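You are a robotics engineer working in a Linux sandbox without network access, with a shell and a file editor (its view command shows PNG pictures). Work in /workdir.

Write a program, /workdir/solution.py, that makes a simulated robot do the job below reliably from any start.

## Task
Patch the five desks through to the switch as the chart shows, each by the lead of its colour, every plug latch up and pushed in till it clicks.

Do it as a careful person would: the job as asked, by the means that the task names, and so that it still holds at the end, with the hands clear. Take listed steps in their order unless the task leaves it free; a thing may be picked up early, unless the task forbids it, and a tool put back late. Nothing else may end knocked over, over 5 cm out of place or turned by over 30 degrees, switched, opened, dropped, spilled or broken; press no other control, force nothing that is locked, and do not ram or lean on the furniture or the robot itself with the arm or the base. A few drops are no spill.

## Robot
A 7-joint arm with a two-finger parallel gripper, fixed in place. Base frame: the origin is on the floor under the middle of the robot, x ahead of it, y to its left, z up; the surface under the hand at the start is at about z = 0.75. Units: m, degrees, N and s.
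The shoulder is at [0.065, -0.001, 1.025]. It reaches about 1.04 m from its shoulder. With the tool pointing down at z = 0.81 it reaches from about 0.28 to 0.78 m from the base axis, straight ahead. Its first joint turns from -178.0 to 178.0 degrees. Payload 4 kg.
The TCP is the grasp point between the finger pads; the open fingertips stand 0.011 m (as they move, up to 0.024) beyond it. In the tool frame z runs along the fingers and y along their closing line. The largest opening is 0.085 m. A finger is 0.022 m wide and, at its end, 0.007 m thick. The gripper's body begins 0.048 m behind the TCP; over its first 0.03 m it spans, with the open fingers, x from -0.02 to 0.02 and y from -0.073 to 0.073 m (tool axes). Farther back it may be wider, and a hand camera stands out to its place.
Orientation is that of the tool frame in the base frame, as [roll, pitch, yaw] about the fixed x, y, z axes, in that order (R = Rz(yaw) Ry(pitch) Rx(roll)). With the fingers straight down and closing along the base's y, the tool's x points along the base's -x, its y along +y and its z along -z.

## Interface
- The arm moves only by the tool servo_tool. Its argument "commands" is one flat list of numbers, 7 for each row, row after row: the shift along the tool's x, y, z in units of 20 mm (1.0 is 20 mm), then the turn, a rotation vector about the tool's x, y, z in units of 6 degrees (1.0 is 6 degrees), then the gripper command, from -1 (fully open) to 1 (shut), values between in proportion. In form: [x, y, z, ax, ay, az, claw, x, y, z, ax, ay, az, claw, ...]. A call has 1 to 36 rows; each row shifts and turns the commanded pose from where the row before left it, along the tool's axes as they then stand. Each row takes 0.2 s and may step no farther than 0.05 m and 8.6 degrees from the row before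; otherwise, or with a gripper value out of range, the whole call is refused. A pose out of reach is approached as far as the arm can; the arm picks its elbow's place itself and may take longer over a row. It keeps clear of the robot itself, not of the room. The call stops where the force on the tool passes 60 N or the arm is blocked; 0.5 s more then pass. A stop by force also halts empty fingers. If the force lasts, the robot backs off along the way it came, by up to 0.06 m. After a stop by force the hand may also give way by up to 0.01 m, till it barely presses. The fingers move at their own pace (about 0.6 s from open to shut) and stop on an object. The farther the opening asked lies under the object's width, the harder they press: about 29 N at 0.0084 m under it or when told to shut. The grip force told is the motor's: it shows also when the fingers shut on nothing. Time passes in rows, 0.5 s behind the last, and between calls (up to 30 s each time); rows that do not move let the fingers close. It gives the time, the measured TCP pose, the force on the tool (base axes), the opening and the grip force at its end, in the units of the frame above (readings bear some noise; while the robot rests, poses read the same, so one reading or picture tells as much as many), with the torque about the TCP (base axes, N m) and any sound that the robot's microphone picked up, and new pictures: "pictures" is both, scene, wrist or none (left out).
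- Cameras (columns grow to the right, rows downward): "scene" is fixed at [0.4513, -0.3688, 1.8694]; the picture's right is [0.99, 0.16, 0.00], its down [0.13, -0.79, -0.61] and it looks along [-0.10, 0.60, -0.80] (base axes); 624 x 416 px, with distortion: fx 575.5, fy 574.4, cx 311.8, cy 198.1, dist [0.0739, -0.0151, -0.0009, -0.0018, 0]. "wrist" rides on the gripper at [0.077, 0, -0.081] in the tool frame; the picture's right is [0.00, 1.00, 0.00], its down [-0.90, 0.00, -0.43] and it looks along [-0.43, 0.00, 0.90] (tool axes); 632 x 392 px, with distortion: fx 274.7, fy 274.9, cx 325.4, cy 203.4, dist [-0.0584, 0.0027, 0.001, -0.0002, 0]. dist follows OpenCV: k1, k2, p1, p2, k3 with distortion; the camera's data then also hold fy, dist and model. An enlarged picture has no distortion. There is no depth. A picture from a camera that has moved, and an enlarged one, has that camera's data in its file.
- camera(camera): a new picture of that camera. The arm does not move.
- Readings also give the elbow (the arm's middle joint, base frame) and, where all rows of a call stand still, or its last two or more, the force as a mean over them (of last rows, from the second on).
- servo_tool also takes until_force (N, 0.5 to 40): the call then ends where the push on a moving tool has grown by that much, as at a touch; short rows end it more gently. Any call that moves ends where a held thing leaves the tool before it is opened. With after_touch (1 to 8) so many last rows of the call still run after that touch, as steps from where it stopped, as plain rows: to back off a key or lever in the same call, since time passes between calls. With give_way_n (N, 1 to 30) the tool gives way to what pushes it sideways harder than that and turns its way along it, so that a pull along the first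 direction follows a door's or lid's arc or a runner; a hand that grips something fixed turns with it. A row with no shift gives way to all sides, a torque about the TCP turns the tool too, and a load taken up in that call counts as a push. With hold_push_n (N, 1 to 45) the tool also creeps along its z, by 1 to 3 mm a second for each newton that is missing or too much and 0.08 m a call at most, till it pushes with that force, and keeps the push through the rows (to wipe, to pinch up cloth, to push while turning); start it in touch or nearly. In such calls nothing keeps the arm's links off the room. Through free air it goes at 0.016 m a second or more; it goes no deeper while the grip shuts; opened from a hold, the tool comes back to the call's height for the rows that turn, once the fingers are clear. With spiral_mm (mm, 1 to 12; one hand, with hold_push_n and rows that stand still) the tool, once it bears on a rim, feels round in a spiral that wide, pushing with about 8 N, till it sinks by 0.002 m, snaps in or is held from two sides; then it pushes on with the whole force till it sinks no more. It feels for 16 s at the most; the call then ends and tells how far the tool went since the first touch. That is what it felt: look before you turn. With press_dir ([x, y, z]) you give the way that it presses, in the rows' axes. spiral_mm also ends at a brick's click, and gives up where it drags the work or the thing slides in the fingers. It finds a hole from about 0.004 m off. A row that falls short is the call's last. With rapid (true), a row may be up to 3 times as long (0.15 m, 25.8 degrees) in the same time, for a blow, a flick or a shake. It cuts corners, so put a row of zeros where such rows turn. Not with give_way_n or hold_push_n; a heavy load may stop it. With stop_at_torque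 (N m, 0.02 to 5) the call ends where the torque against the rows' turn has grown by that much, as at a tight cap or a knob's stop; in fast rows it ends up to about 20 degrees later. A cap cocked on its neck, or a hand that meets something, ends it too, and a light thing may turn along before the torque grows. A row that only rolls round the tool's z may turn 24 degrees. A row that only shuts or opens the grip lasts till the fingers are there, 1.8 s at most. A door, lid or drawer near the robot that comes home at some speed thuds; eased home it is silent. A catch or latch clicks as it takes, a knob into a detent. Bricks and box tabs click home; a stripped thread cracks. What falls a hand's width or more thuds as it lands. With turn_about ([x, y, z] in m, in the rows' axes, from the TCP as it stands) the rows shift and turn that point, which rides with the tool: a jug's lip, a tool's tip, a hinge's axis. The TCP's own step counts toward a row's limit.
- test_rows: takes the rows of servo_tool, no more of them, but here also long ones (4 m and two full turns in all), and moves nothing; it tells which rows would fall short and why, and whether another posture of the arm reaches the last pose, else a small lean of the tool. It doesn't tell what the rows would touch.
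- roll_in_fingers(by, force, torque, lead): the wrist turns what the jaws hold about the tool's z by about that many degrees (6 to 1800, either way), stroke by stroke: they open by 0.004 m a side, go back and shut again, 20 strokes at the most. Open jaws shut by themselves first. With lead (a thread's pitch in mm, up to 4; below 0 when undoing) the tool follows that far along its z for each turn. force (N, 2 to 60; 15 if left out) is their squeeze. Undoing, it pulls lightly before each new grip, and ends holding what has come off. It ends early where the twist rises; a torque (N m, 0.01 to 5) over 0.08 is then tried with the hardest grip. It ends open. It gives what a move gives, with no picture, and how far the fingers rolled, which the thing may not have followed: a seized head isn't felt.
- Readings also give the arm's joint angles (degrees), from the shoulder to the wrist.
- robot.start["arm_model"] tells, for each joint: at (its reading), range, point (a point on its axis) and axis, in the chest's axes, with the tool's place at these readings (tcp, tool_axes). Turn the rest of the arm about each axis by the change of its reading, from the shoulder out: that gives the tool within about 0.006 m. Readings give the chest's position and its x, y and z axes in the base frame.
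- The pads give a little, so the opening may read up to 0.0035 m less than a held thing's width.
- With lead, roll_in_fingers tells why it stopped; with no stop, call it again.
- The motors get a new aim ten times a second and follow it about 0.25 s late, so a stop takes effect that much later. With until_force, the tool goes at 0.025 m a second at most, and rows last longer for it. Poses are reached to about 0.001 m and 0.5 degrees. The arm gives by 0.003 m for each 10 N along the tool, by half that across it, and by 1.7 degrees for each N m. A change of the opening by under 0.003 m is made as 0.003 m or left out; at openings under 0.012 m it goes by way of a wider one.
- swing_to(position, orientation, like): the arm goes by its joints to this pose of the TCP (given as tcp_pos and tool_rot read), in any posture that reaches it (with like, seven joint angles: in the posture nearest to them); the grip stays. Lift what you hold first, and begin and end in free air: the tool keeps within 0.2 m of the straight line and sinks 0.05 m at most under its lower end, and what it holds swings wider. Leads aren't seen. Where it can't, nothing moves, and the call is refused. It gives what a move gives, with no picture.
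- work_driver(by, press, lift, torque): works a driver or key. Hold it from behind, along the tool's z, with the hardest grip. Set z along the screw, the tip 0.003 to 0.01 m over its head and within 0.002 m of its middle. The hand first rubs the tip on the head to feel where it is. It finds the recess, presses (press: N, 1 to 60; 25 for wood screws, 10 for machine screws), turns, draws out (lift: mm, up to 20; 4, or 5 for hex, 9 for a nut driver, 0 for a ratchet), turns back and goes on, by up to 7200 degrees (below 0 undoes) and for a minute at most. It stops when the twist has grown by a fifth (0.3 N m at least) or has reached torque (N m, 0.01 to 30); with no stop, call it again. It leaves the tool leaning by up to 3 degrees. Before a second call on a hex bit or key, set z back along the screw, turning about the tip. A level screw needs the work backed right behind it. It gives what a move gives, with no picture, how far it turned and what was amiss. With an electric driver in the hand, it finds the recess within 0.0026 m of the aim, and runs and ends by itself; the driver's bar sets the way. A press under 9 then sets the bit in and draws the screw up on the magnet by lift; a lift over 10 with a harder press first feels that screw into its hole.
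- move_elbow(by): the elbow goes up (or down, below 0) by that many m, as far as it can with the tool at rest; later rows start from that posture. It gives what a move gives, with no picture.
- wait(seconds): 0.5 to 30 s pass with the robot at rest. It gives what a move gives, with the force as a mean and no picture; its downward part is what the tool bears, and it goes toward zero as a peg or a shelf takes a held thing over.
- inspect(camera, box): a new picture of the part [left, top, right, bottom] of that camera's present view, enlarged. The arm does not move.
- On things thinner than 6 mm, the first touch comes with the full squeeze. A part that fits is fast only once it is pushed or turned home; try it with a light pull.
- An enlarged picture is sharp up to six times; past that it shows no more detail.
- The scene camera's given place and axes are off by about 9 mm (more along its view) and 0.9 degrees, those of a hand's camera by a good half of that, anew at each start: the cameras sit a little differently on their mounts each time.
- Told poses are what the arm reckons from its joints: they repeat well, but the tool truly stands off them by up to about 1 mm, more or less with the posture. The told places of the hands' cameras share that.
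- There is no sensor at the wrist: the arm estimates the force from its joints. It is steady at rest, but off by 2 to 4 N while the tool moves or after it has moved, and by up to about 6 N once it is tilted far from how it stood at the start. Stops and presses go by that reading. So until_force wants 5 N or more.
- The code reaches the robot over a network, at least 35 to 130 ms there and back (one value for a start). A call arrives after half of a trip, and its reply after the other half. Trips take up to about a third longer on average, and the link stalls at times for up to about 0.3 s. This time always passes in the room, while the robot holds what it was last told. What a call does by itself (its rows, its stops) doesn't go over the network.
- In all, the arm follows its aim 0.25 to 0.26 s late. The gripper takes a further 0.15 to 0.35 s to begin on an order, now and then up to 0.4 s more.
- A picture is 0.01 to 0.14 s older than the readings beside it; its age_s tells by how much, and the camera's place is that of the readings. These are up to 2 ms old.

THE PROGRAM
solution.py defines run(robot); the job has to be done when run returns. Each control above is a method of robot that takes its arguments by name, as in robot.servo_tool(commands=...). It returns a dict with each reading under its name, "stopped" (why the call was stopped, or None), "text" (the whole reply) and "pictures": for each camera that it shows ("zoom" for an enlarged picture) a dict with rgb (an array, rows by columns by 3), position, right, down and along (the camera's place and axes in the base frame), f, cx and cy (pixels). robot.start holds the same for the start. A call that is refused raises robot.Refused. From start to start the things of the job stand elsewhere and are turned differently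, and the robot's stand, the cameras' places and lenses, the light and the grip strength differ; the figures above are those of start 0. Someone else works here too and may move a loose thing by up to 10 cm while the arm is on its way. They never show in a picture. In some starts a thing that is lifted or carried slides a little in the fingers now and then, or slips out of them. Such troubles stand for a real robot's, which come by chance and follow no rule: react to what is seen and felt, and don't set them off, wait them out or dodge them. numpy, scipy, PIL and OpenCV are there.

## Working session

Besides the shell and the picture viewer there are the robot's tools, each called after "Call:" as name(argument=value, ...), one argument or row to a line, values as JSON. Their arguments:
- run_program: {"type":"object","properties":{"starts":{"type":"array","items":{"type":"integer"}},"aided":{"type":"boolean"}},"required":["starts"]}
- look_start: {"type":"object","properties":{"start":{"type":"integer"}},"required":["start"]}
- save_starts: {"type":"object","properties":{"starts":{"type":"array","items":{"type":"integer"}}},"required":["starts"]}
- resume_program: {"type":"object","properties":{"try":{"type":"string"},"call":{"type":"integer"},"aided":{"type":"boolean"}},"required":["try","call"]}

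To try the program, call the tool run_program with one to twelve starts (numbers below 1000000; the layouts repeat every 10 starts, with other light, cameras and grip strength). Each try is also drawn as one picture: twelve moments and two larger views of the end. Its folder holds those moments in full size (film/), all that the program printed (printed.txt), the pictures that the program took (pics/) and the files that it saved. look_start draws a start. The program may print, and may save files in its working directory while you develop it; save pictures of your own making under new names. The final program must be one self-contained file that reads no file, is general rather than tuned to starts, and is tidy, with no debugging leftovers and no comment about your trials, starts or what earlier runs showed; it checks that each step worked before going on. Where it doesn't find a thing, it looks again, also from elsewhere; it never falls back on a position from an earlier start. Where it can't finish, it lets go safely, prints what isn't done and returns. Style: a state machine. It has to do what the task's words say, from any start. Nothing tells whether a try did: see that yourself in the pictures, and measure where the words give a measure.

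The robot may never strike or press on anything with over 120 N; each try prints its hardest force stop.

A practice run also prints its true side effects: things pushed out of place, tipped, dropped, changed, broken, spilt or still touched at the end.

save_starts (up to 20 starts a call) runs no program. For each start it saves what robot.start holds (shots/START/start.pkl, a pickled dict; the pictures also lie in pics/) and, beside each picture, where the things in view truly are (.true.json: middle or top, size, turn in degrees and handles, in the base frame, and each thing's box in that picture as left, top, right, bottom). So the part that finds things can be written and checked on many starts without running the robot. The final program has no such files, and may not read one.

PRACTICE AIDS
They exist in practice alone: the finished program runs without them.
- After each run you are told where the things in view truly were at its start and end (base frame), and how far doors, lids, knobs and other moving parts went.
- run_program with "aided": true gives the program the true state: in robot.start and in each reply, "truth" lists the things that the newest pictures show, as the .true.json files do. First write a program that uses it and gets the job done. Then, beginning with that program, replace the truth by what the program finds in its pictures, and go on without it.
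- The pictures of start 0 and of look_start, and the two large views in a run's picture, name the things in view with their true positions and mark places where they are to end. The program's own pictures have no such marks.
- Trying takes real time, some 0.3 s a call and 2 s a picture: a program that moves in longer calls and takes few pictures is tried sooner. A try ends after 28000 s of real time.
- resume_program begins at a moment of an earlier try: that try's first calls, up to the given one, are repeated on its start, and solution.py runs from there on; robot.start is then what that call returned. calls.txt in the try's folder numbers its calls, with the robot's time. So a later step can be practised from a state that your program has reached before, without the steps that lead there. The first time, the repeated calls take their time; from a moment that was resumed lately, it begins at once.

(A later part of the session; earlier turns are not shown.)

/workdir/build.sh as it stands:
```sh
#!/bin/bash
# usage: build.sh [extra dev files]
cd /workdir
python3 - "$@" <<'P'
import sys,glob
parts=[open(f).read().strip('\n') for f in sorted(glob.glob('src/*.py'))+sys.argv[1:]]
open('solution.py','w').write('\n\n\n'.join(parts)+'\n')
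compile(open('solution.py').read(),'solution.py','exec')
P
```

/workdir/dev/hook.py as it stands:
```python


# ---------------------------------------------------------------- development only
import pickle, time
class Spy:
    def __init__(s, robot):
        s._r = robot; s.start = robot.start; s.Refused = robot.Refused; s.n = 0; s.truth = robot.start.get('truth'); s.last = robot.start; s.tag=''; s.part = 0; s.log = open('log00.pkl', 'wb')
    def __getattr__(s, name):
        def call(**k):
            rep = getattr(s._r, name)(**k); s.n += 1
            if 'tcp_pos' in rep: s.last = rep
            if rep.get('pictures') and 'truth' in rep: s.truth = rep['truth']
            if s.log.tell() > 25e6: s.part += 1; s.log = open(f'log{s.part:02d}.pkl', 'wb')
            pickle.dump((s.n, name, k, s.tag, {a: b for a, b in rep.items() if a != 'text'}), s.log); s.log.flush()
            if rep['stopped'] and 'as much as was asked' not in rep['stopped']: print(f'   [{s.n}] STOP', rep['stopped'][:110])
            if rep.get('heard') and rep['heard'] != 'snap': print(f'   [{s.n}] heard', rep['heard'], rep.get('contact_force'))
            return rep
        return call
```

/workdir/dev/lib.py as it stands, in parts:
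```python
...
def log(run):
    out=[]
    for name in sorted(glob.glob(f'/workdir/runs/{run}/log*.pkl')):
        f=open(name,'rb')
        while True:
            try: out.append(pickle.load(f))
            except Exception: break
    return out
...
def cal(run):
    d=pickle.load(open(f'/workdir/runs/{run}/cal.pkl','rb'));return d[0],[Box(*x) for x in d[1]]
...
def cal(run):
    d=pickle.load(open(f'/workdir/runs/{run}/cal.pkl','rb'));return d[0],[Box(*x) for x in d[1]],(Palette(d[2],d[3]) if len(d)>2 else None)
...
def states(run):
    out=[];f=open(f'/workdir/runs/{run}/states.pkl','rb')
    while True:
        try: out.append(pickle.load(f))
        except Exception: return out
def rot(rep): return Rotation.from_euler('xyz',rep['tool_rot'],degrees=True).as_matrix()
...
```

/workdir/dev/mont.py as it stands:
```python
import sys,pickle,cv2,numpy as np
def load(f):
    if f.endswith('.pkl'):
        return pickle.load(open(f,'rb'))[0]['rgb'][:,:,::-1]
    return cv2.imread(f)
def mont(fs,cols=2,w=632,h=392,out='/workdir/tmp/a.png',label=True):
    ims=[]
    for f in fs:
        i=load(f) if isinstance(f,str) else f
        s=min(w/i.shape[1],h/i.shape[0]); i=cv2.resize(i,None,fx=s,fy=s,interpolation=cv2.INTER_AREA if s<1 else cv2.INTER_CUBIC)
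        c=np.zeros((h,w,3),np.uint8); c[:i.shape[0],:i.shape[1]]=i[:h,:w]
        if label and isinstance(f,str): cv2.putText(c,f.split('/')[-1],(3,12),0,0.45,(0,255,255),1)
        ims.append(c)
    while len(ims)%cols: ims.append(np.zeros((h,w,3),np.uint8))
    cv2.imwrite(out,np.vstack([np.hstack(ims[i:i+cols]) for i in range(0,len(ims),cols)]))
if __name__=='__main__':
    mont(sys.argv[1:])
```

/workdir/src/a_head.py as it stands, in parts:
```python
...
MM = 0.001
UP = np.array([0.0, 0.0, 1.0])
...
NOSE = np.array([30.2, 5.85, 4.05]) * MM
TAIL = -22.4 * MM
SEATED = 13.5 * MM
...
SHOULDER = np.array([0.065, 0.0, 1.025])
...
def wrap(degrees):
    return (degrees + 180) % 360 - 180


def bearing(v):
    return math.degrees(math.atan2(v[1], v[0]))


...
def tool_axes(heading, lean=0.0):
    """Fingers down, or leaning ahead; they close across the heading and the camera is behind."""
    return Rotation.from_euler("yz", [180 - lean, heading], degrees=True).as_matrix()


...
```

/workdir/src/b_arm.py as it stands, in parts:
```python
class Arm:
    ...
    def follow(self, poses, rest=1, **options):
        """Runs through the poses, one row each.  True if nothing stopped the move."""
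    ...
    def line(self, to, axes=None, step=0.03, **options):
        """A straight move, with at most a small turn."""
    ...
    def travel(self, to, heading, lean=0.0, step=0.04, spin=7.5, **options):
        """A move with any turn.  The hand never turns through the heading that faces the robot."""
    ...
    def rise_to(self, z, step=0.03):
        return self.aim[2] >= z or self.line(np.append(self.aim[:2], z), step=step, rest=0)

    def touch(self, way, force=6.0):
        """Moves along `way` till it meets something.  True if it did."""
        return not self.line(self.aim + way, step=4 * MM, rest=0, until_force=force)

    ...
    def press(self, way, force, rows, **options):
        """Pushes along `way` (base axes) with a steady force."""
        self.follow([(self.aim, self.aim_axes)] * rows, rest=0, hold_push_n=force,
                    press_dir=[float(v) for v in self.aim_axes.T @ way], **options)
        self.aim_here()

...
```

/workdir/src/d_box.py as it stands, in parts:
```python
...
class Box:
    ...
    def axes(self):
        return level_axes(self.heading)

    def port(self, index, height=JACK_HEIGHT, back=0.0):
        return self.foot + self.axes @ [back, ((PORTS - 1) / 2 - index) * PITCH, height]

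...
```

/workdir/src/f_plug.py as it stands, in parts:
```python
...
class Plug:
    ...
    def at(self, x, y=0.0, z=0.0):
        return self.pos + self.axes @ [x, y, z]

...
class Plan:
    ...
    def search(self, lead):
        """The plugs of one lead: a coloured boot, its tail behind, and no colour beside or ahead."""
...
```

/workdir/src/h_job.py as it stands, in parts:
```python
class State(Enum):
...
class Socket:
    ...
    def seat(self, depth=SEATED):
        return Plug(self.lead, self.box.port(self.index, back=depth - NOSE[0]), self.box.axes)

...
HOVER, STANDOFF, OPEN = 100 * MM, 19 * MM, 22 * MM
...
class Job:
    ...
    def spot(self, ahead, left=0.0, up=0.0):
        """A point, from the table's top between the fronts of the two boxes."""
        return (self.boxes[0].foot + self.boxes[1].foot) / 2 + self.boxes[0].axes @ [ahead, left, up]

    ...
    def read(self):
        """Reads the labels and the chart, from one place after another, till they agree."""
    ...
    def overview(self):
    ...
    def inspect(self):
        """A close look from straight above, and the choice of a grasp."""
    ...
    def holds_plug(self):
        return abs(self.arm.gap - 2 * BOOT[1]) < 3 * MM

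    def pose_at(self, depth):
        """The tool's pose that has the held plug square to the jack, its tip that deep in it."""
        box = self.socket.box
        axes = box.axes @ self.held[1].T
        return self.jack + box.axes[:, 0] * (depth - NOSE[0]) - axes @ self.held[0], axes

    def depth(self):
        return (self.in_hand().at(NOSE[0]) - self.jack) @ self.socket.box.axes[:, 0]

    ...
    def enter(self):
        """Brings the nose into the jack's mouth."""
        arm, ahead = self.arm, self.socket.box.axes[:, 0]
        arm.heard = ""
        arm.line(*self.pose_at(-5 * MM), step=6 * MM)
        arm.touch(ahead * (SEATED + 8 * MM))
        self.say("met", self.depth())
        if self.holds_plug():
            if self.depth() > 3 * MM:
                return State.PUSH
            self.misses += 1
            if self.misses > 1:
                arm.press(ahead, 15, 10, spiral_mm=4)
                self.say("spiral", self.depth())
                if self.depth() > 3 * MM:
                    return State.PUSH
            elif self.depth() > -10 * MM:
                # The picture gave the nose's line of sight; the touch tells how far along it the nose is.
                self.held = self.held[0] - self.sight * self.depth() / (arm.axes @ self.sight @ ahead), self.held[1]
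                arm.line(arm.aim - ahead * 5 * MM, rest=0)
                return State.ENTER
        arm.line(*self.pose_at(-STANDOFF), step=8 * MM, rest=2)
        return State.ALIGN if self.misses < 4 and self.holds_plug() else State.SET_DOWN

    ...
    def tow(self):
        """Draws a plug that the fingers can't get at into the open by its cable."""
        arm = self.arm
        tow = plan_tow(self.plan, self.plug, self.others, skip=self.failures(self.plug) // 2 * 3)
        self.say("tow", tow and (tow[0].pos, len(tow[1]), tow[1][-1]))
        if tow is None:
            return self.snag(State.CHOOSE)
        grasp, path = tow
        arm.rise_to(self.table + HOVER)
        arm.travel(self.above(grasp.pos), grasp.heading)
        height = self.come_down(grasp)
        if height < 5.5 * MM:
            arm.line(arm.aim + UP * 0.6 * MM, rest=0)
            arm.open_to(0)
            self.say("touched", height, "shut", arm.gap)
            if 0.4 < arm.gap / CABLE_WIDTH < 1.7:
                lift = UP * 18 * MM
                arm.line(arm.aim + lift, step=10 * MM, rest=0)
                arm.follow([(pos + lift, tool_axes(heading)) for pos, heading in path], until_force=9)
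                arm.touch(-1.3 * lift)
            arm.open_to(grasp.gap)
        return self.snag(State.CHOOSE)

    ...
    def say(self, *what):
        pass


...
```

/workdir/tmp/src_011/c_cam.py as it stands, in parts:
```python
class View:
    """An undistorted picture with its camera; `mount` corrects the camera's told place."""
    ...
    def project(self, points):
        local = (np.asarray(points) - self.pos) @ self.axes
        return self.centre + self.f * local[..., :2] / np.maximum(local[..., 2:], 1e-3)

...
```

View /workdir/tmp/a.png

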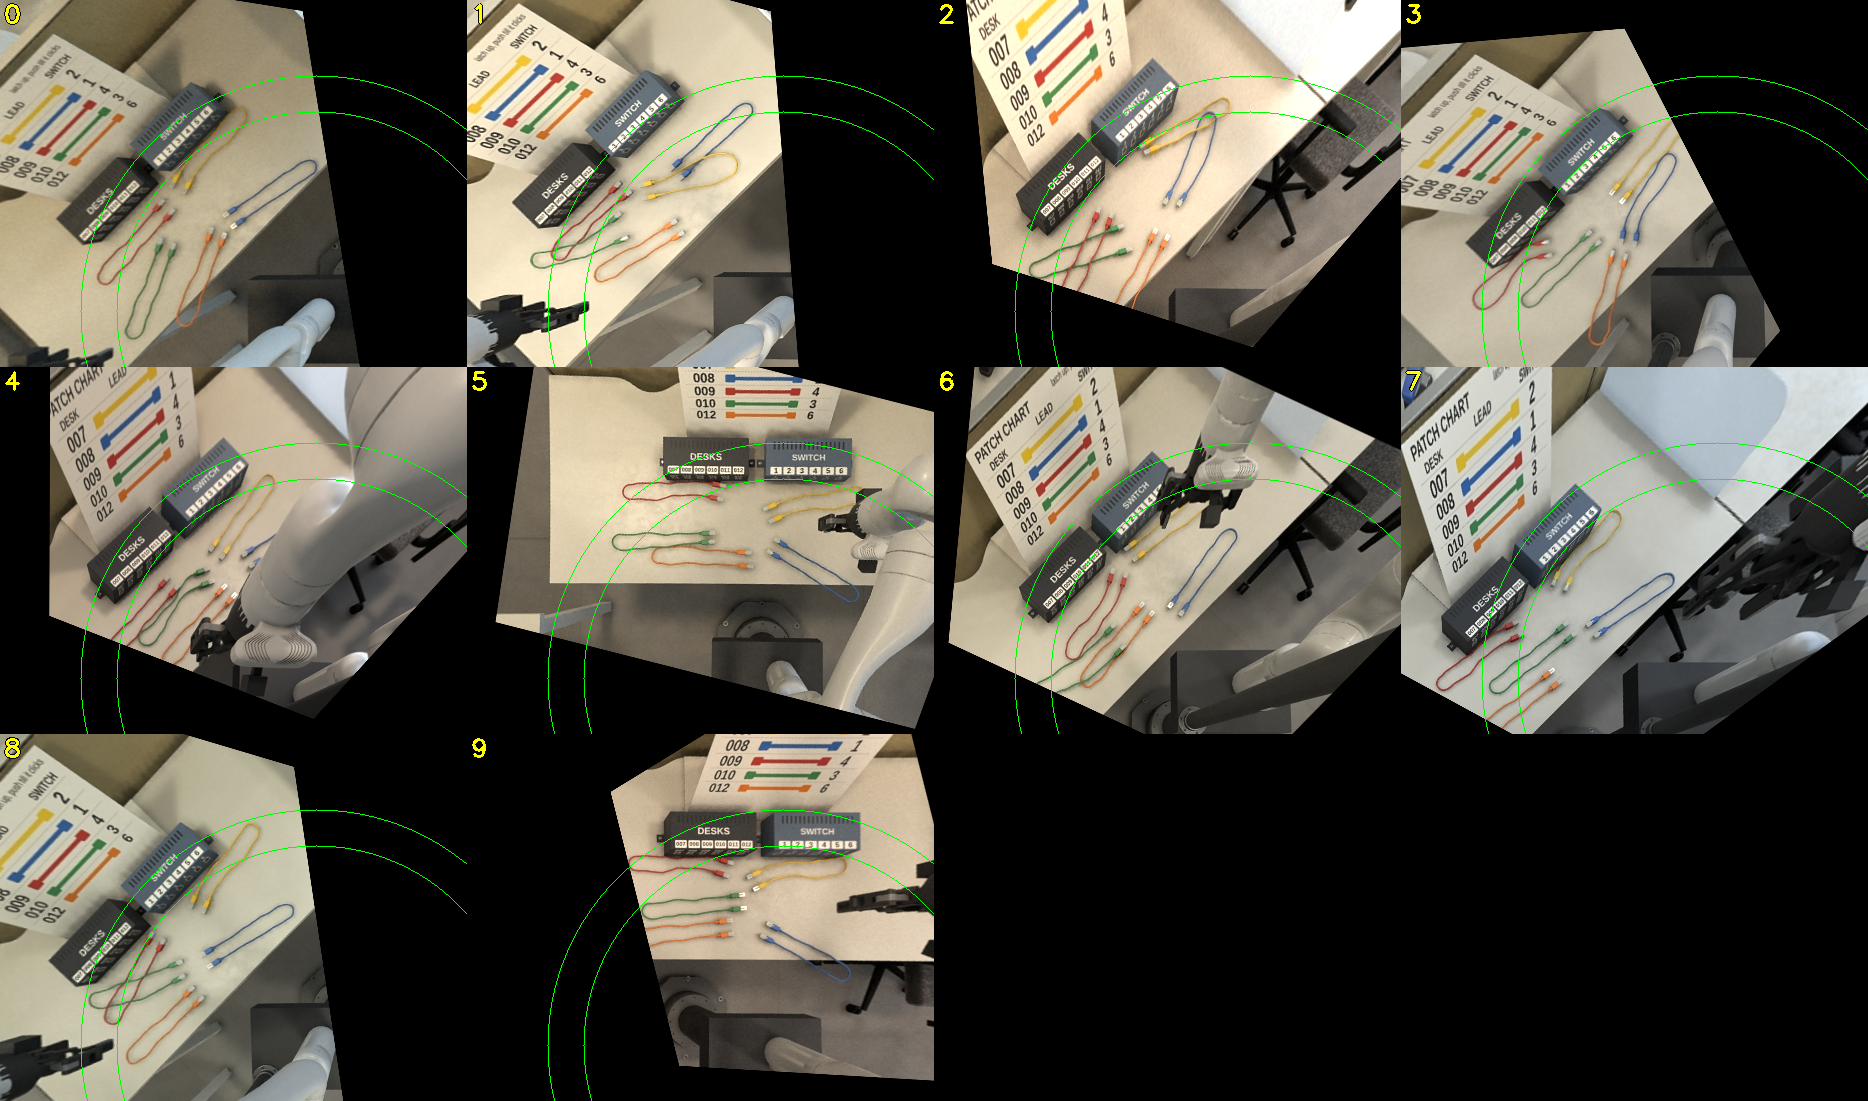

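```bash
cd /workdir && nproc; for r in 0 1 2 9; do ls -la --time-style=full-iso runs/012_start$r | awk '{print $5,$7,$9}' | cut -c1-60; done; tail -3 runs/012_start0/calls.txt; du -sh runs; df -h /workdir | tail -1; cat dev/ov.py dev/brief.py
```

```text
2
  
4096 18:25:25.297522552 .
4096 18:02:57.433465701 ..
479 18:03:28.576165992 cal.pkl
10822 00:00:00.000000000 calls.txt
4096 18:25:24.945522537 film
1484915 00:00:00.000000000 film.png
25573280 18:07:59.813478455 log00.pkl
25570840 18:15:39.181497830 log01.pkl
25574055 18:23:27.581517587 log02.pkl
12728866 18:25:09.697521894 log03.pkl
12288 18:25:07.427955333 pics
14896 18:25:09.697521894 printed.txt
71868 18:02:57.151833666 solution.py
416972 18:25:07.577521804 states.pkl
  
4096 18:28:28.277530269 .
4096 18:02:57.433465701 ..
479 18:03:25.124214113 cal.pkl
12965 00:00:00.000000000 calls.txt
4096 18:28:27.869530252 film
1434033 00:00:00.000000000 film.png
25522075 18:07:19.345476748 log00.pkl
25657055 18:16:02.197498801 log01.pkl
25621920 18:23:20.009517267 log02.pkl
21086784 18:28:05.597529313 log03.pkl
12288 18:27:51.341716913 pics
15751 18:28:05.869529324 printed.txt
71868 18:02:57.149137544 solution.py
435144 18:27:52.053528741 states.pkl
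  
4096 18:25:56.865523883 .
4096 18:02:57.433465701 ..
479 18:03:32.874300146 cal.pkl
11054 00:00:00.000000000 calls.txt
4096 18:25:56.561523870 film
1555856 00:00:00.000000000 film.png
25414654 18:05:42.469472662 log00.pkl
25598209 18:13:07.201491420 log01.pkl
25565980 18:21:35.553512861 log02.pkl
25262583 18:23:34.285517869 log03.pkl
20822972 18:25:22.326819999 log04.pkl
12288 18:25:15.933628706 pics
16177 18:25:22.326819999 printed.txt
71868 18:02:57.438252160 solution.py
534866 18:25:16.129522165 states.pkl
  
4096 18:03:56.253468182 .
4096 18:02:57.433465701 ..
849 00:00:00.000000000 calls.txt
4096 18:03:56.245468182 film
1503131 00:00:00.000000000 film.png
15641925 18:03:51.489467981 log00.pkl
4096 18:03:51.481416545 pics
296 18:03:51.629467987 printed.txt
71868 18:02:56.196480322 solution.py
249 18:03:51.629467987 states.pkl
491 788.1 s inspect
492 789.3 s servo_tool
493 792.3 s servo_tool
590M	runs
/dev/vda        252G  2.0G   80G   3% /
# montage of the overviews of a run (table plane rectified), or of given call numbers
exec(open('/workdir/dev/lib.py').read())
run=sys.argv[1];P=pics(run);m,B,pal=cal(run)
if len(sys.argv)>2 and sys.argv[2][0].isdigit():
    ns=[int(a) for a in sys.argv[2:]];sel=[p for p in P if p['n'] in ns];mont([tagged(bgr(p['pic']['rgb']),p['n']) for p in sel],min(3,len(sel)) if len(sel)!=4 else 2,*( (632,392) if len(sel) in(1,2,4) else (500,310)))
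elif len(sys.argv)>2:
    sel=[p for p in P if p['tag']==sys.argv[2]];mont([tagged(bgr(p['pic']['rgb']),p['n']) for p in sel][:16],4,400,248)
else:
    sel=[p for p in P if p['tag'] in('CHOOSE','RETIRE','CHECK') and p['pic']['f']<300]
    mid=(B[0].foot+B[1].foot)/2;A=B[0].axes
    g=grid(mid+UP*0.007,-A[:,1],np.arange(-0.4,0.4,0.001),-A[:,0],np.arange(-0.04,0.36,0.001))
    mont([tagged(bgr(View(p['pic'],m).sample(g)*1.2),p['n']) for p in sel][:18],3,560,280)
import sys,re
for r in sys.argv[1:]:
    print('=====',r); line=''
    for l in open(f'/workdir/runs/{r}/printed.txt'):
        l=l.rstrip(); m=re.match(r'\[(\d+)\] t=(\d+) (\w+) (\w+) lead in (\w+) P\d\((.*?),(.*?),.*? y(\S+) .* s(\S+)\)',l)
        if m:
            if line: print(line)
            line=f'{m[1]} {m[3][:3]} {m[4][:3]}>{m[5]} ({float(m[6]):.3f},{float(m[7]):.3f}) {float(m[8]):.0f} s{m[9]}';continue
        s=re.sub(r'^\s*\[\d+\] ','',l).strip()
        if s.startswith('near'):
            m=re.search(r's(\S+)\) notch (\S+) covered (\w+) (.*)',s); line+=f' |n{m[1]} k{float(m[2])*1e3:.1f}{" cov" if m[3]=="True" else ""} {m[4].replace("gap","").replace("roll","r").replace("run","u")}'
        elif s.startswith('truth-est'):
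            m=re.match(r'truth-est \[(.*?)\] yaw (\S+) tilt (\S+)',s); v=[float(x) for x in m[1].split()]
            if max(map(abs,v))>1.7 or abs(float(m[2]))>2: line+=f' ERR{v} y{m[2]} t{m[3]}'
        elif s.startswith('touched'):
            w=s.split(); line+=f' h{float(w[1])*1e3:.0f}'+(f' g{float(w[3])*1e3:.1f}' if len(w)>3 else '')
        elif s.startswith('shut'): line+=f' g{float(s.split()[1])*1e3:.1f}'
        elif s.startswith('carried'):
            v=[float(x) for x in re.search(r'\[(.*?)\]',s)[1].split()]
            if max(map(abs,v))>4.5: line+=f' F{v}'
        elif s.startswith('align'):
            m=re.search(r' p(\S+) r\S+ s(\S+)\) \[(.*?)\] (\w+) (\[.*?\]|\w+) (\S+)',s); v=[round(float(x),1) for x in m[3].split()]
            line+=f' |a{m[2]} p{m[1]} x{v[0]} z{v[2]} k{float(m[6])*1e3:.1f}'+(' NONOSE' if m[4]=='False' else '')+(' NOJACK' if m[5]=='False' else '')
        elif s.startswith('met'): line+=f' m{float(s.split()[1])*1e3:.0f}'
        elif s.startswith('pressed'): line+=f' P{s.split()[1]}'+('!' if 'snap' in s else '')
        elif s.startswith('home'): pass
        elif s.startswith('seat'):
            m=re.search(r's(\S+)\) \[\s*(\S+)',s); line+=f' S{float(m[2]):.1f}'+(f'(s{m[1]})' if float(m[1])<0.7 else '')
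        elif s.startswith('tow'): line+=' tow'+(' None' if 'None' in s else re.sub(r'\s+',' ',s[3:]).replace(' 0.7748',''))
        elif s.startswith('chart') or s.startswith('File') or s.startswith('~') or s.startswith('^'): pass
        elif '->' in s: line+=' >'+s.split('-> ')[1][:6]
        else: line+=' ['+s[:90]+']'
    print(line)
```

```bash
cd /workdir && python3 dev/ov.py 012_start0; python3 dev/brief.py 012_start0 | cut -c1-220
```

```text
===== 012_start0
 [calibrated [24, 24] 0.2080]
28 INS yel>2 (0.480,0.419) 150 s0.87 |n0.78 k2.3 G(22 r-20 u0) h-1 g15.2 |a0.36 p0.4 x-0.1 z-1.8 k-0.8 m0 >ENTER m-0 [spiral 0.0001] >ALIGN |a0.59 p-2.4 x-0.1 z-0.8 k1.0 ERR[-0.4, 2.1, 0.6] y0.6 t92 m0 [spiral 0.0004] >A
93 INS yel>007 (0.463,0.374) 105 s0.96 |n0.79 k2.2 G(22 r-0 u0) h0 g14.1 |a0.62 p0.3 x0.1 z-0.4 k0.7 m1 >ENTER m-0 [STOP stopped in row 10: it sank and bears again, or is held from two sides; the commanded ] [spiral 0.01
122 INS red>009 (0.388,0.480) -40 s0.90 |n0.79 k1.9 G(22 r0 u0) h0 g14.1 |a0.66 p-0.1 x0.3 z0.1 k0.8 m5 P17! S-0.1
147 INS red>4 (0.343,0.463) -40 s0.94 |n0.79 k1.8 G(22 r0 u0) h-0 g14.1 |a0.69 p-0.5 x0.2 z-0.3 k0.8 m1 >ENTER m-1 [STOP stopped in row 10: it sank and bears again, or is held from two sides; the commanded ] [spiral 0.00
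177 INS gre>010 (0.278,0.471) -25 s0.59 |n0.62 k2.2 cov G(22 r0 u42) h-0 g14.1 |a0.76 p-4.2 x1.5 z5.4 k0.8 NONOSE ERR[4.5, 1.3, -6.6] y-0.2 t90 m-6 >ENTER m0 [STOP stopped in row 10: it sank and bears again, or is held f
208 INS gre>3 (0.341,0.376) -20 s0.93 |n0.77 k2.2 G(22 r0 u0) h0 g14.1 |a0.78 p-0.6 x0.3 z-0.7 k0.7 m0 >ENTER m1 [STOP stopped in row 10: it sank and bears again, or is held from two sides; the commanded ] [spiral 0.0074
238 INS ora>012 (0.180,0.255) -170 s0.59 ERR[-202.2, -3.1, -0.3] y-177.0 t90 >CHOOSE
245 TOW ora>012 (0.177,0.255) -170 s0.60 tow [0.2661 0.2644] 8 [0.346 0.2602] -168.3557 h-0 g4.0
261 INS ora>012 (0.432,0.278) 10 s0.96 |n0.81 k1.4 G(22 r0 u0) h0 g14.4 |a0.55 p6.8 x0.3 z0.8 k0.6 ERR[-1.2, 1.8, 0.8] y-0.2 t82 m3 P17 P24! S-0.7
288 INS ora>6 (0.389,0.308) 3 s0.00 |n0.33 k-7.1 cov None ERR[-0.2, 1.7, 1.6] y2.3 t89 >TOW tow [0.2602 0.285] 15 [0.2124 0.4272] -22.2017 h-0 g3.6
306 INS ora>6 (0.317,0.316) -60 s0.90 |n0.69 k-0.1 G(22 r0 u0) ERR[0.4, -0.5, 2.4] y-2.0 t92 h8 >CHOOSE
317 TOW ora>6 (0.317,0.313) -70 s0.91 tow [0.2395 0.433] 15 [0.1024 0.4939] -3.1308 h0 g3.6
333 INS ora>6 (0.309,0.505) 35 s0.69 |n0.42 k1.9 cov G(22 r0 u48) h0 g3.6 >CHOOSE
347 INS ora>6 (0.341,0.509) 20 s0.59 |n0.43 k-0.8 cov G(22 r0 u48) h0 g14.1 |a0.36 p-13.7 x0.8 z6.0 k0.0 NOJACK ERR[17.4, -0.3, -0.2] y-0.8 t89 >SET_DO >CHOOSE
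368 INS ora>6 (0.579,0.261) -10 s0.97 |n0.68 k1.1 G(22 r-0 u0) ERR[-2.0, 1.5, 5.2] y-2.3 t75 h-0 g15.6 >CHOOSE
381 TOW ora>6 (0.579,0.261) -10 s0.98 tow [0.4676 0.2541] 6 [0.4924 0.3087] 135.6257 h-0 g4.0
397 INS ora>6 (0.613,0.283) -10 s0.97 |n0.77 k1.0 G(22 r14 u0) ERR[-3.3, 2.3, 11.1] y-1.5 t68 h-0 g14.1 |a0.65 p15.0 x1.1 z4.8 k0.0 NONOSE ERR[-5.2, 2.2, 3.6] y0.7 t68 m8 P17 P24 P31! S-0.2
425 INS blu>1 (0.377,0.253) 130 s0.90 |n0.79 k1.5 G(22 r0 u0) h-0 g14.1 |a0.68 p0.5 x0.1 z-0.3 k0.9 m8 P17! S0.7
450 INS blu>008 (0.271,0.277) 145 s0.91 |n0.79 k1.6 G(22 r0 u0) h4 g14.1 |a0.75 p0.4 x0.1 z-0.6 k0.7 m5 P17 P24! S-0.3 S-0.1 S-0.2 S-0.6 S-0.6 S0.6 S-0.9 S-0.6 S-0.3 S0.0 S-0.1 [time 792.3 calls 493]
```

View /workdir/tmp/a.png

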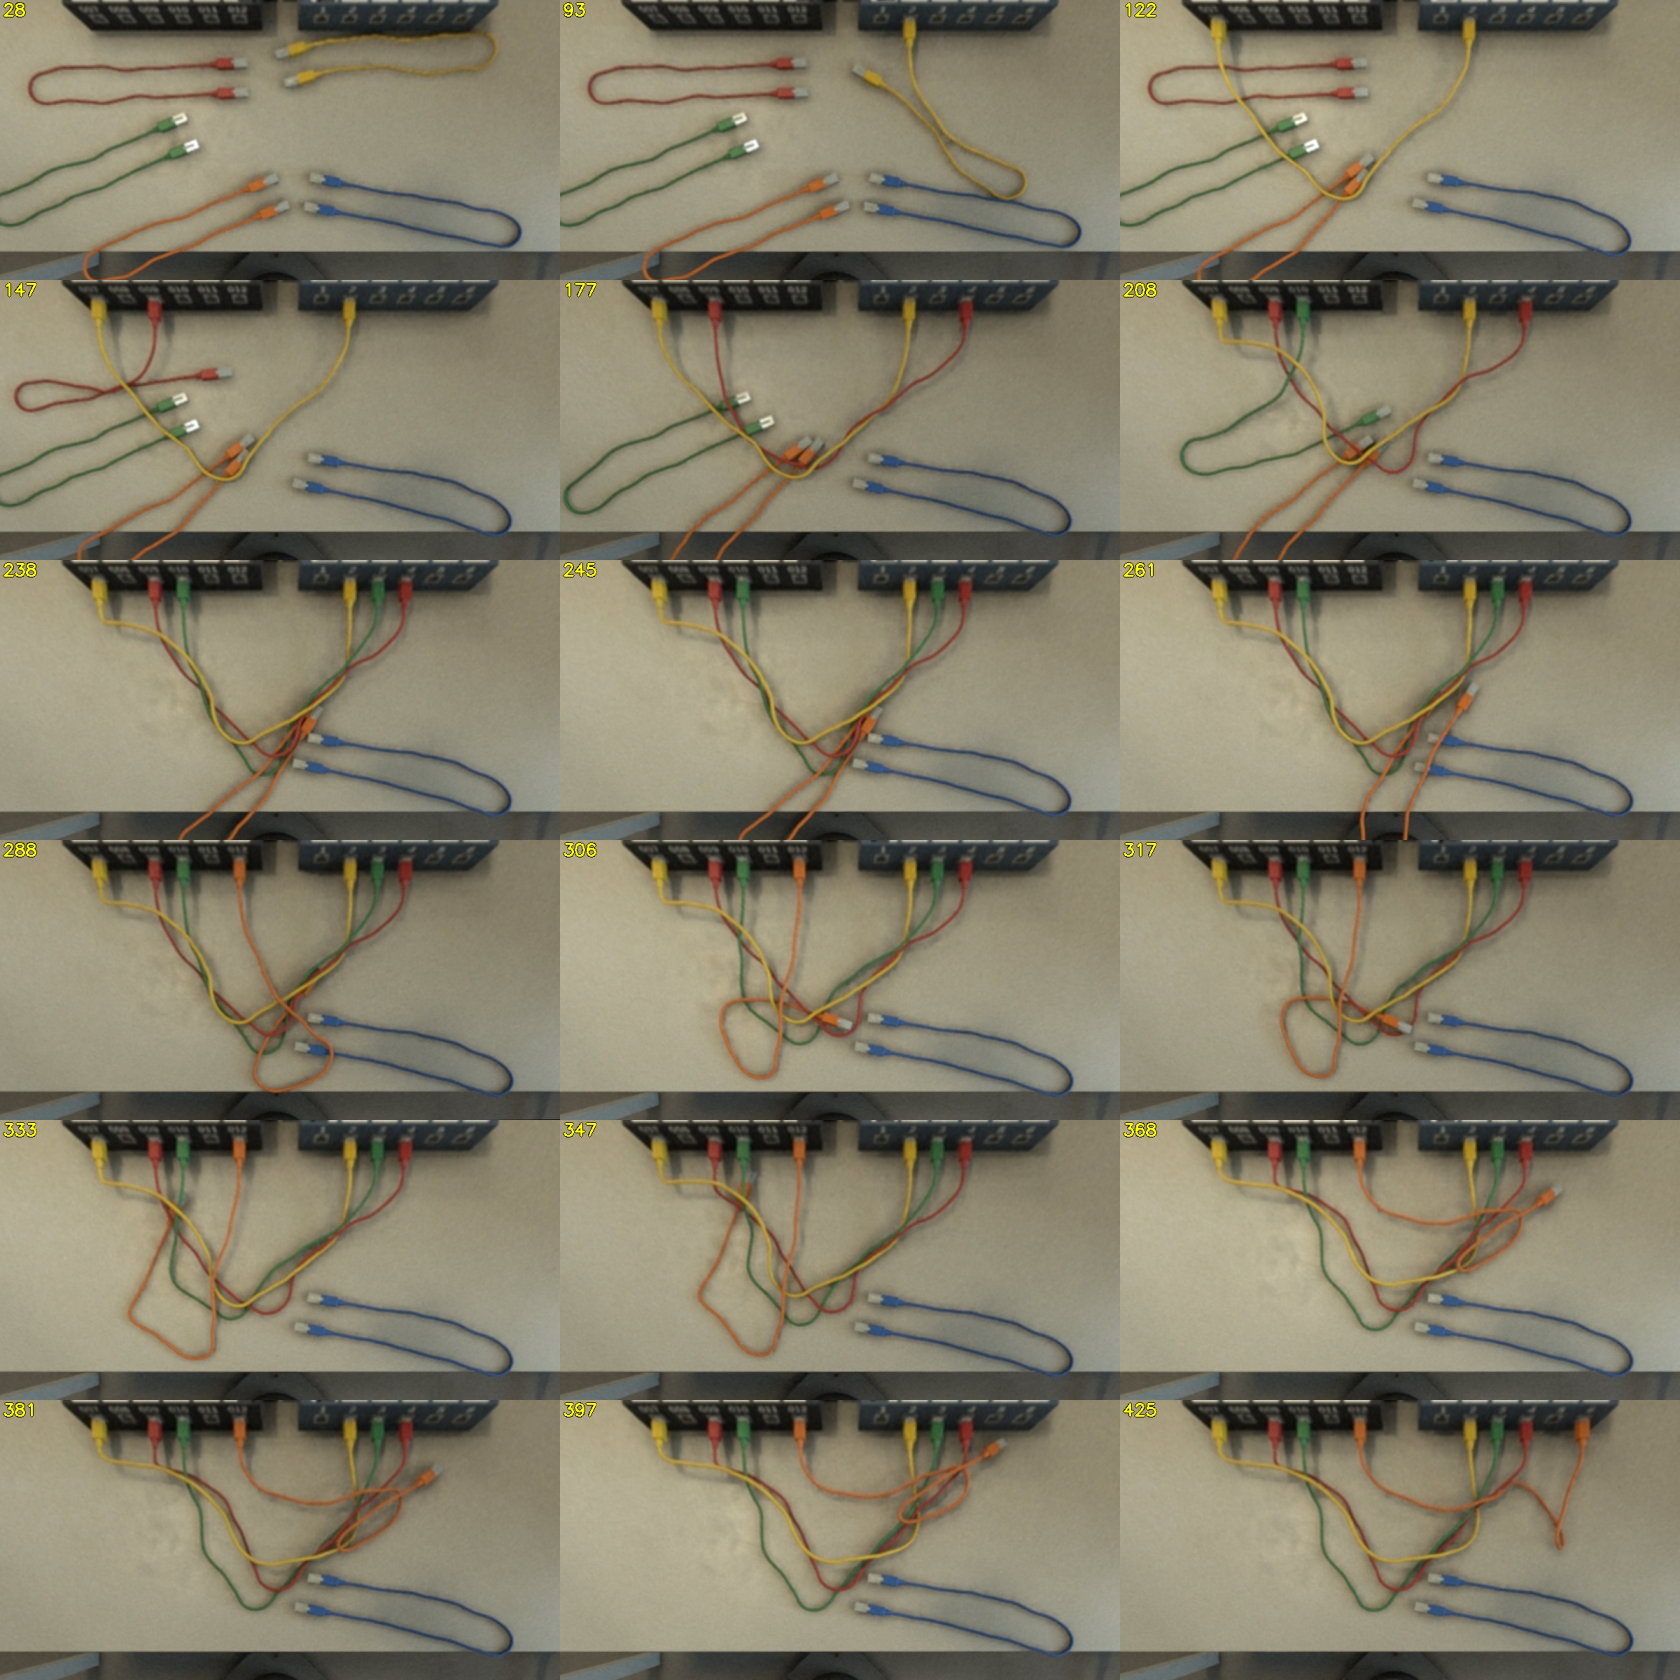

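```bash
cd /workdir && cat > dev/en.py <<'E'
exec(open('/workdir/dev/lib.py').read())
for run in sys.argv[1:]:
    L={l[0]:l for l in log(run)};S=states(run);m,B,pal=cal(run);print(run)
    for i,st in enumerate(S[:-1]):
        if st[1]!='ENTER':continue
        l,b,k,_,_=[s for s in st[3] if s[4]][0];held=st[2]['held'];jack=st[2]['jack'];out=[]
        for n in range(st[0]+1,S[i+1][0]+1):
            r=L[n][4];R=rot(r);tip=np.array(r['tcp_pos'])+R@(held[0]+held[1][:,0]*NOSE[0])
            out.append(f"{((tip-jack)@B[b].axes*1e3).round(1)}")
        print(st[0],b,k,' '.join(out),S[i+1][1],'q4',L[n][4]['joint angles'][3])
E
python3 dev/en.py 012_start0 012_start1 012_start2
```

```text
012_start0
39 1 1 [-5.3 -0.  -0.1] [ 0.3 -0.6  0.8] [-4.7 -0.1  0.5] ENTER q4 72.8
42 1 1 [-5.   0.   0.7] [-0.3 -0.1  0.4] [  0.1 -11.6  -3.1] [-15.9   0.6   1.4] ALIGN q4 75.8
47 1 1 [-2.9  0.9  1.2] [0.2 0.6 0.8] [0.4 8.2 6.6] [-14.2  -1.1   1.5] ALIGN q4 72.6
52 1 1 [-1.8 -1.   1.5] [ 0.5 -1.3  0.9] [ 4.5  0.3 -1.2] PUSH q4 56.5
104 0 0 [-4.9 -0.1 -0.2] [ 0.9 -0.7 -0. ] [-4.7 -0.7  0.1] ENTER q4 56.3
107 0 0 [-4.9  0.3 -0.1] [-0.4 -0.2  0.2] [10.4 -0.5  0.7] PUSH q4 47.1
133 0 2 [-5.1 -0.4 -0.6] [ 5.1 -0.1  0.4] PUSH q4 61.0
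158 1 3 [-5.   0.5 -0.2] [ 0.9 -0.1  0.3] [-4.3  0.2  0.2] ENTER q4 67.5
161 1 3 [-5.4 -0.1 -0.2] [-0.6  0.5  0.4] [ 6.6 -0.1  1. ] PUSH q4 60.2
189 0 3 [-6.3  0.4 -0.4] [-6.3  0.5 -0.5] [-11.2  -0.3  -0.4] ENTER q4 62.5
192 0 3 [-4.4  0.1  0.2] [ 0.5 -0.4  0.2] [ 5.8 -0.1  1.8] PUSH q4 56.0
219 1 2 [-4.8 -0.  -0.7] [ 0.5  0.5 -1. ] [-3.8 -0.7  0.7] ENTER q4 69.9
222 1 2 [-5.1  0.4 -0.6] [ 0.6  0.4 -0. ] [ 7.4 -0.   0.3] PUSH q4 62.3
273 0 5 [-5.4 -0.2 -0.3] [ 3.3 -0.6 -0. ] PUSH q4 79.4
409 1 5 [-4.9  0.1  0.3] [ 8.5 -0.3 -0.6] PUSH q4 80.3
436 1 0 [-4.5 -0.5 -0.2] [ 7.7 -0.3  0.1] PUSH q4 70.3
461 0 1 [-5.1 -0.3 -0.7] [ 4.9 -0.4  0.2] PUSH q4 57.3
012_start1
37 0 2 [-5.1  0.3 -0.1] [5.4 0.4 0.1] PUSH q4 36.4
63 1 3 [-5.   0.8 -0.1] [ 0.4  0.7 -0.5] [-4.  -0.2 -0.3] ENTER q4 52.5
66 1 3 [-4.6 -0.  -0. ] [4.6 0.2 0.1] PUSH q4 50.4
91 1 1 [-4.9  0.5 -0.2] [7.9 0.3 0.2] PUSH q4 51.9
116 0 0 [-4.7 -0.4 -0.1] [0.2 0.5 0.1] [-4.7 -1.  -0.2] ENTER q4 37.2
119 0 0 [-4.9 -0.5 -0.5] [0.4 0.2 0.2] [ 6.4  0.4 -0. ] PUSH q4 16.3
211 0 3 [-4.7  0.2 -0.5] [0.5 0.2 0.4] [-4.1 -0.3  0. ] ENTER q4 44.1
214 0 3 [-5.4  0.   0.3] [-0.8 -0.  -0.2] [6.9 0.1 0.6] PUSH q4 28.6
242 1 2 [-5.3  0.2  0.5] [ 2.4  0.5 -0.7] [-3.6 -0.2  0.3] ENTER q4 52.6
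245 1 2 [-4.7  0.3  0.1] [-0.4 -0.1  0.7] [6.3 0.2 1.1] PUSH q4 43.4
275 1 0 [-4.3  0.1  0.4] [7.2 0.3 0.4] PUSH q4 49.2
300 0 1 [-4.6 -0.2 -0.1] [ 0.1 -0.1 -0. ] [-4.  -0.4  0.1] ENTER q4 42.1
303 0 1 [-4.9  0.4 -0.1] [0.6 0.1 0.3] [7.8 0.3 0.2] PUSH q4 32.9
352 0 5 [-5.1  0.2  0.1] [ 8.   0.4 -0.5] PUSH q4 51.3
012_start2
58 1 1 [-4.8 -0.1 -0.6] [ 8.  -0.4 -0.1] PUSH q4 68.7
129 0 2 [-5.2  0.3  0. ] [ 5.9  0.1 -0.1] PUSH q4 72.6
186 1 3 [-5.1 -0.7 -0.1] [ 5.8 -0.2  0.5] PUSH q4 62.9
222 0 3 [-6.6 -0.2  0.6] [-6.6 -0.2  0.4] [-11.1   0.5  -1.1] ENTER q4 47.1
225 0 3 [-3.7 -0.5 -0.3] [ 0.1  0.4 -0.3] [4.4 0.4 5.5] PUSH q4 38.7
283 0 3 [-5.5 -0.3 -0.1] [ 8.4  0.  -0. ] PUSH q4 68.6
308 1 2 [-5.  -0.4 -0.1] [10.  -0.2 -0.9] PUSH q4 38.0
346 1 0 [-5.1 -0.4  0. ] [ 5.  -0.5 -0.3] PUSH q4 71.4
386 0 1 [-4.4 -0.2  0.1] [ 6.7 -0.1 -0.1] PUSH q4 64.5
```

```bash
cd /workdir && python3 - <<'E'
s=open('src/h_job.py').read()
a=s.index("        arm.touch(ahead * (SEATED + 8 * MM))");b=s.index("        arm.line(*self.pose_at(-STANDOFF), step=8 * MM, rest=2)\n        return State.ALIGN if")
s=s[:a]+'''        arm.touch(ahead * (SEATED + 8 * MM), 8)
        self.say("met", self.depth())
        if self.holds_plug() and self.depth() < 3 * MM:
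            self.misses += 1
            if self.misses == 1 and -10 * MM < self.depth() < -1.2 * MM:
                # The picture gave the nose's line of sight; the touch tells how far along it the nose is.
                self.held = self.held[0] - self.sight * self.depth() / (arm.axes @ self.sight @ ahead), self.held[1]
                arm.line(arm.aim - ahead * 5 * MM, rest=0)
                return State.ENTER
            arm.press(ahead, 15, 10, spiral_mm=3)
            self.say("spiral", self.depth())
        if self.holds_plug() and self.depth() > 3 * MM:
            return State.PUSH
'''+s[b:]
s=s.replace("arm.follow([(pos + lift, tool_axes(heading)) for pos, heading in path], until_force=9)","arm.follow([(pos + lift, tool_axes(heading)) for pos, heading in path], until_force=9) if abs(wrap(path[0][1] - arm.heading)) < 6 else None")
open('src/h_job.py','w').write(s)
E
cat > dev/x1.py <<'E'
import os,re
START=int(re.search(r'start(\d+)',os.getcwd())[1]) if re.search(r'start(\d+)',os.getcwd()) else 0
class X(Dev):
    def scene(s):
        v=View(s.robot.start['pictures']['scene'],np.zeros(6))
        px=v.project([s.spot(a,l,u) for a in(0.05,-0.36) for l in(-0.42,0.42) for u in(0,0.15)])
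        lo,hi=np.clip(px.min(0),0,[623,415]),np.clip(px.max(0),0,[623,415])
        s.robot.inspect(camera='scene',box=[int(v) for v in(*lo,*hi)])
    def carry(s):
        arm,box=s.arm,s.socket.box
        first=[k for k in s.sockets if k.filled and k.lead==s.socket.lead]
        if not first: return Job.carry(s)
        V=START//10%4
        A=first[0].seat().at(TAIL);ahead,left,_=box.axes.T
        side=np.sign((box.port(s.socket.index)-A)@left)
        P=lambda lat,front,up: A+left*side*lat*MM-ahead*front*MM+UP*up*MM
        h0=arm.heading;h1=box.heading+side*45
        az=bearing(arm.pos-SHOULDER);turn=wrap(h1-az)-wrap(h0-az)
        span=abs((box.port(s.socket.index)-A)@left)/MM
        arm.rise_to(s.table+HOVER,step=0.015)
        if V==0: path=[(np.append(arm.aim[:2],s.table+0.3),0),(P(span,100,270),1)]
        elif V==1: path=[(np.append(arm.aim[:2],s.table+0.25),0),(P(100,150,380),0.5),(P(span+70,90,90),1)]
        elif V==2: path=[(np.append(arm.aim[:2],s.table+0.25),0),(P(60,170,440),0.5),(P(290,140,380),0.8),(P(440,90,220),1),(P(490,70,90),1)]
        else: path=[(P(490,70,90),1)]
        for p,f in path:
            ok=arm.travel(p,h0+turn*f,step=0.025,spin=6);s.say('via',ok,arm.force@box.axes,(arm.pos-A)@box.axes/MM);s.scene()
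        r=Job.carry(s);s.scene();return r
    def choose(s):
        if sum(k.filled for k in s.sockets)>=6 or s.rounds>8:
            s.overview();return State.DONE
        return Job.choose(s)
def run(robot):
    j = X(Spy(robot)); j.states = open('states.pkl', 'wb'); print('START',START,os.getcwd()); j.run(); print('time', j.robot.last['time_s'], 'calls', j.robot.n)
E
./build.sh dev/hook.py dev/trace.py dev/x1.py
```

```text
(no output)
```

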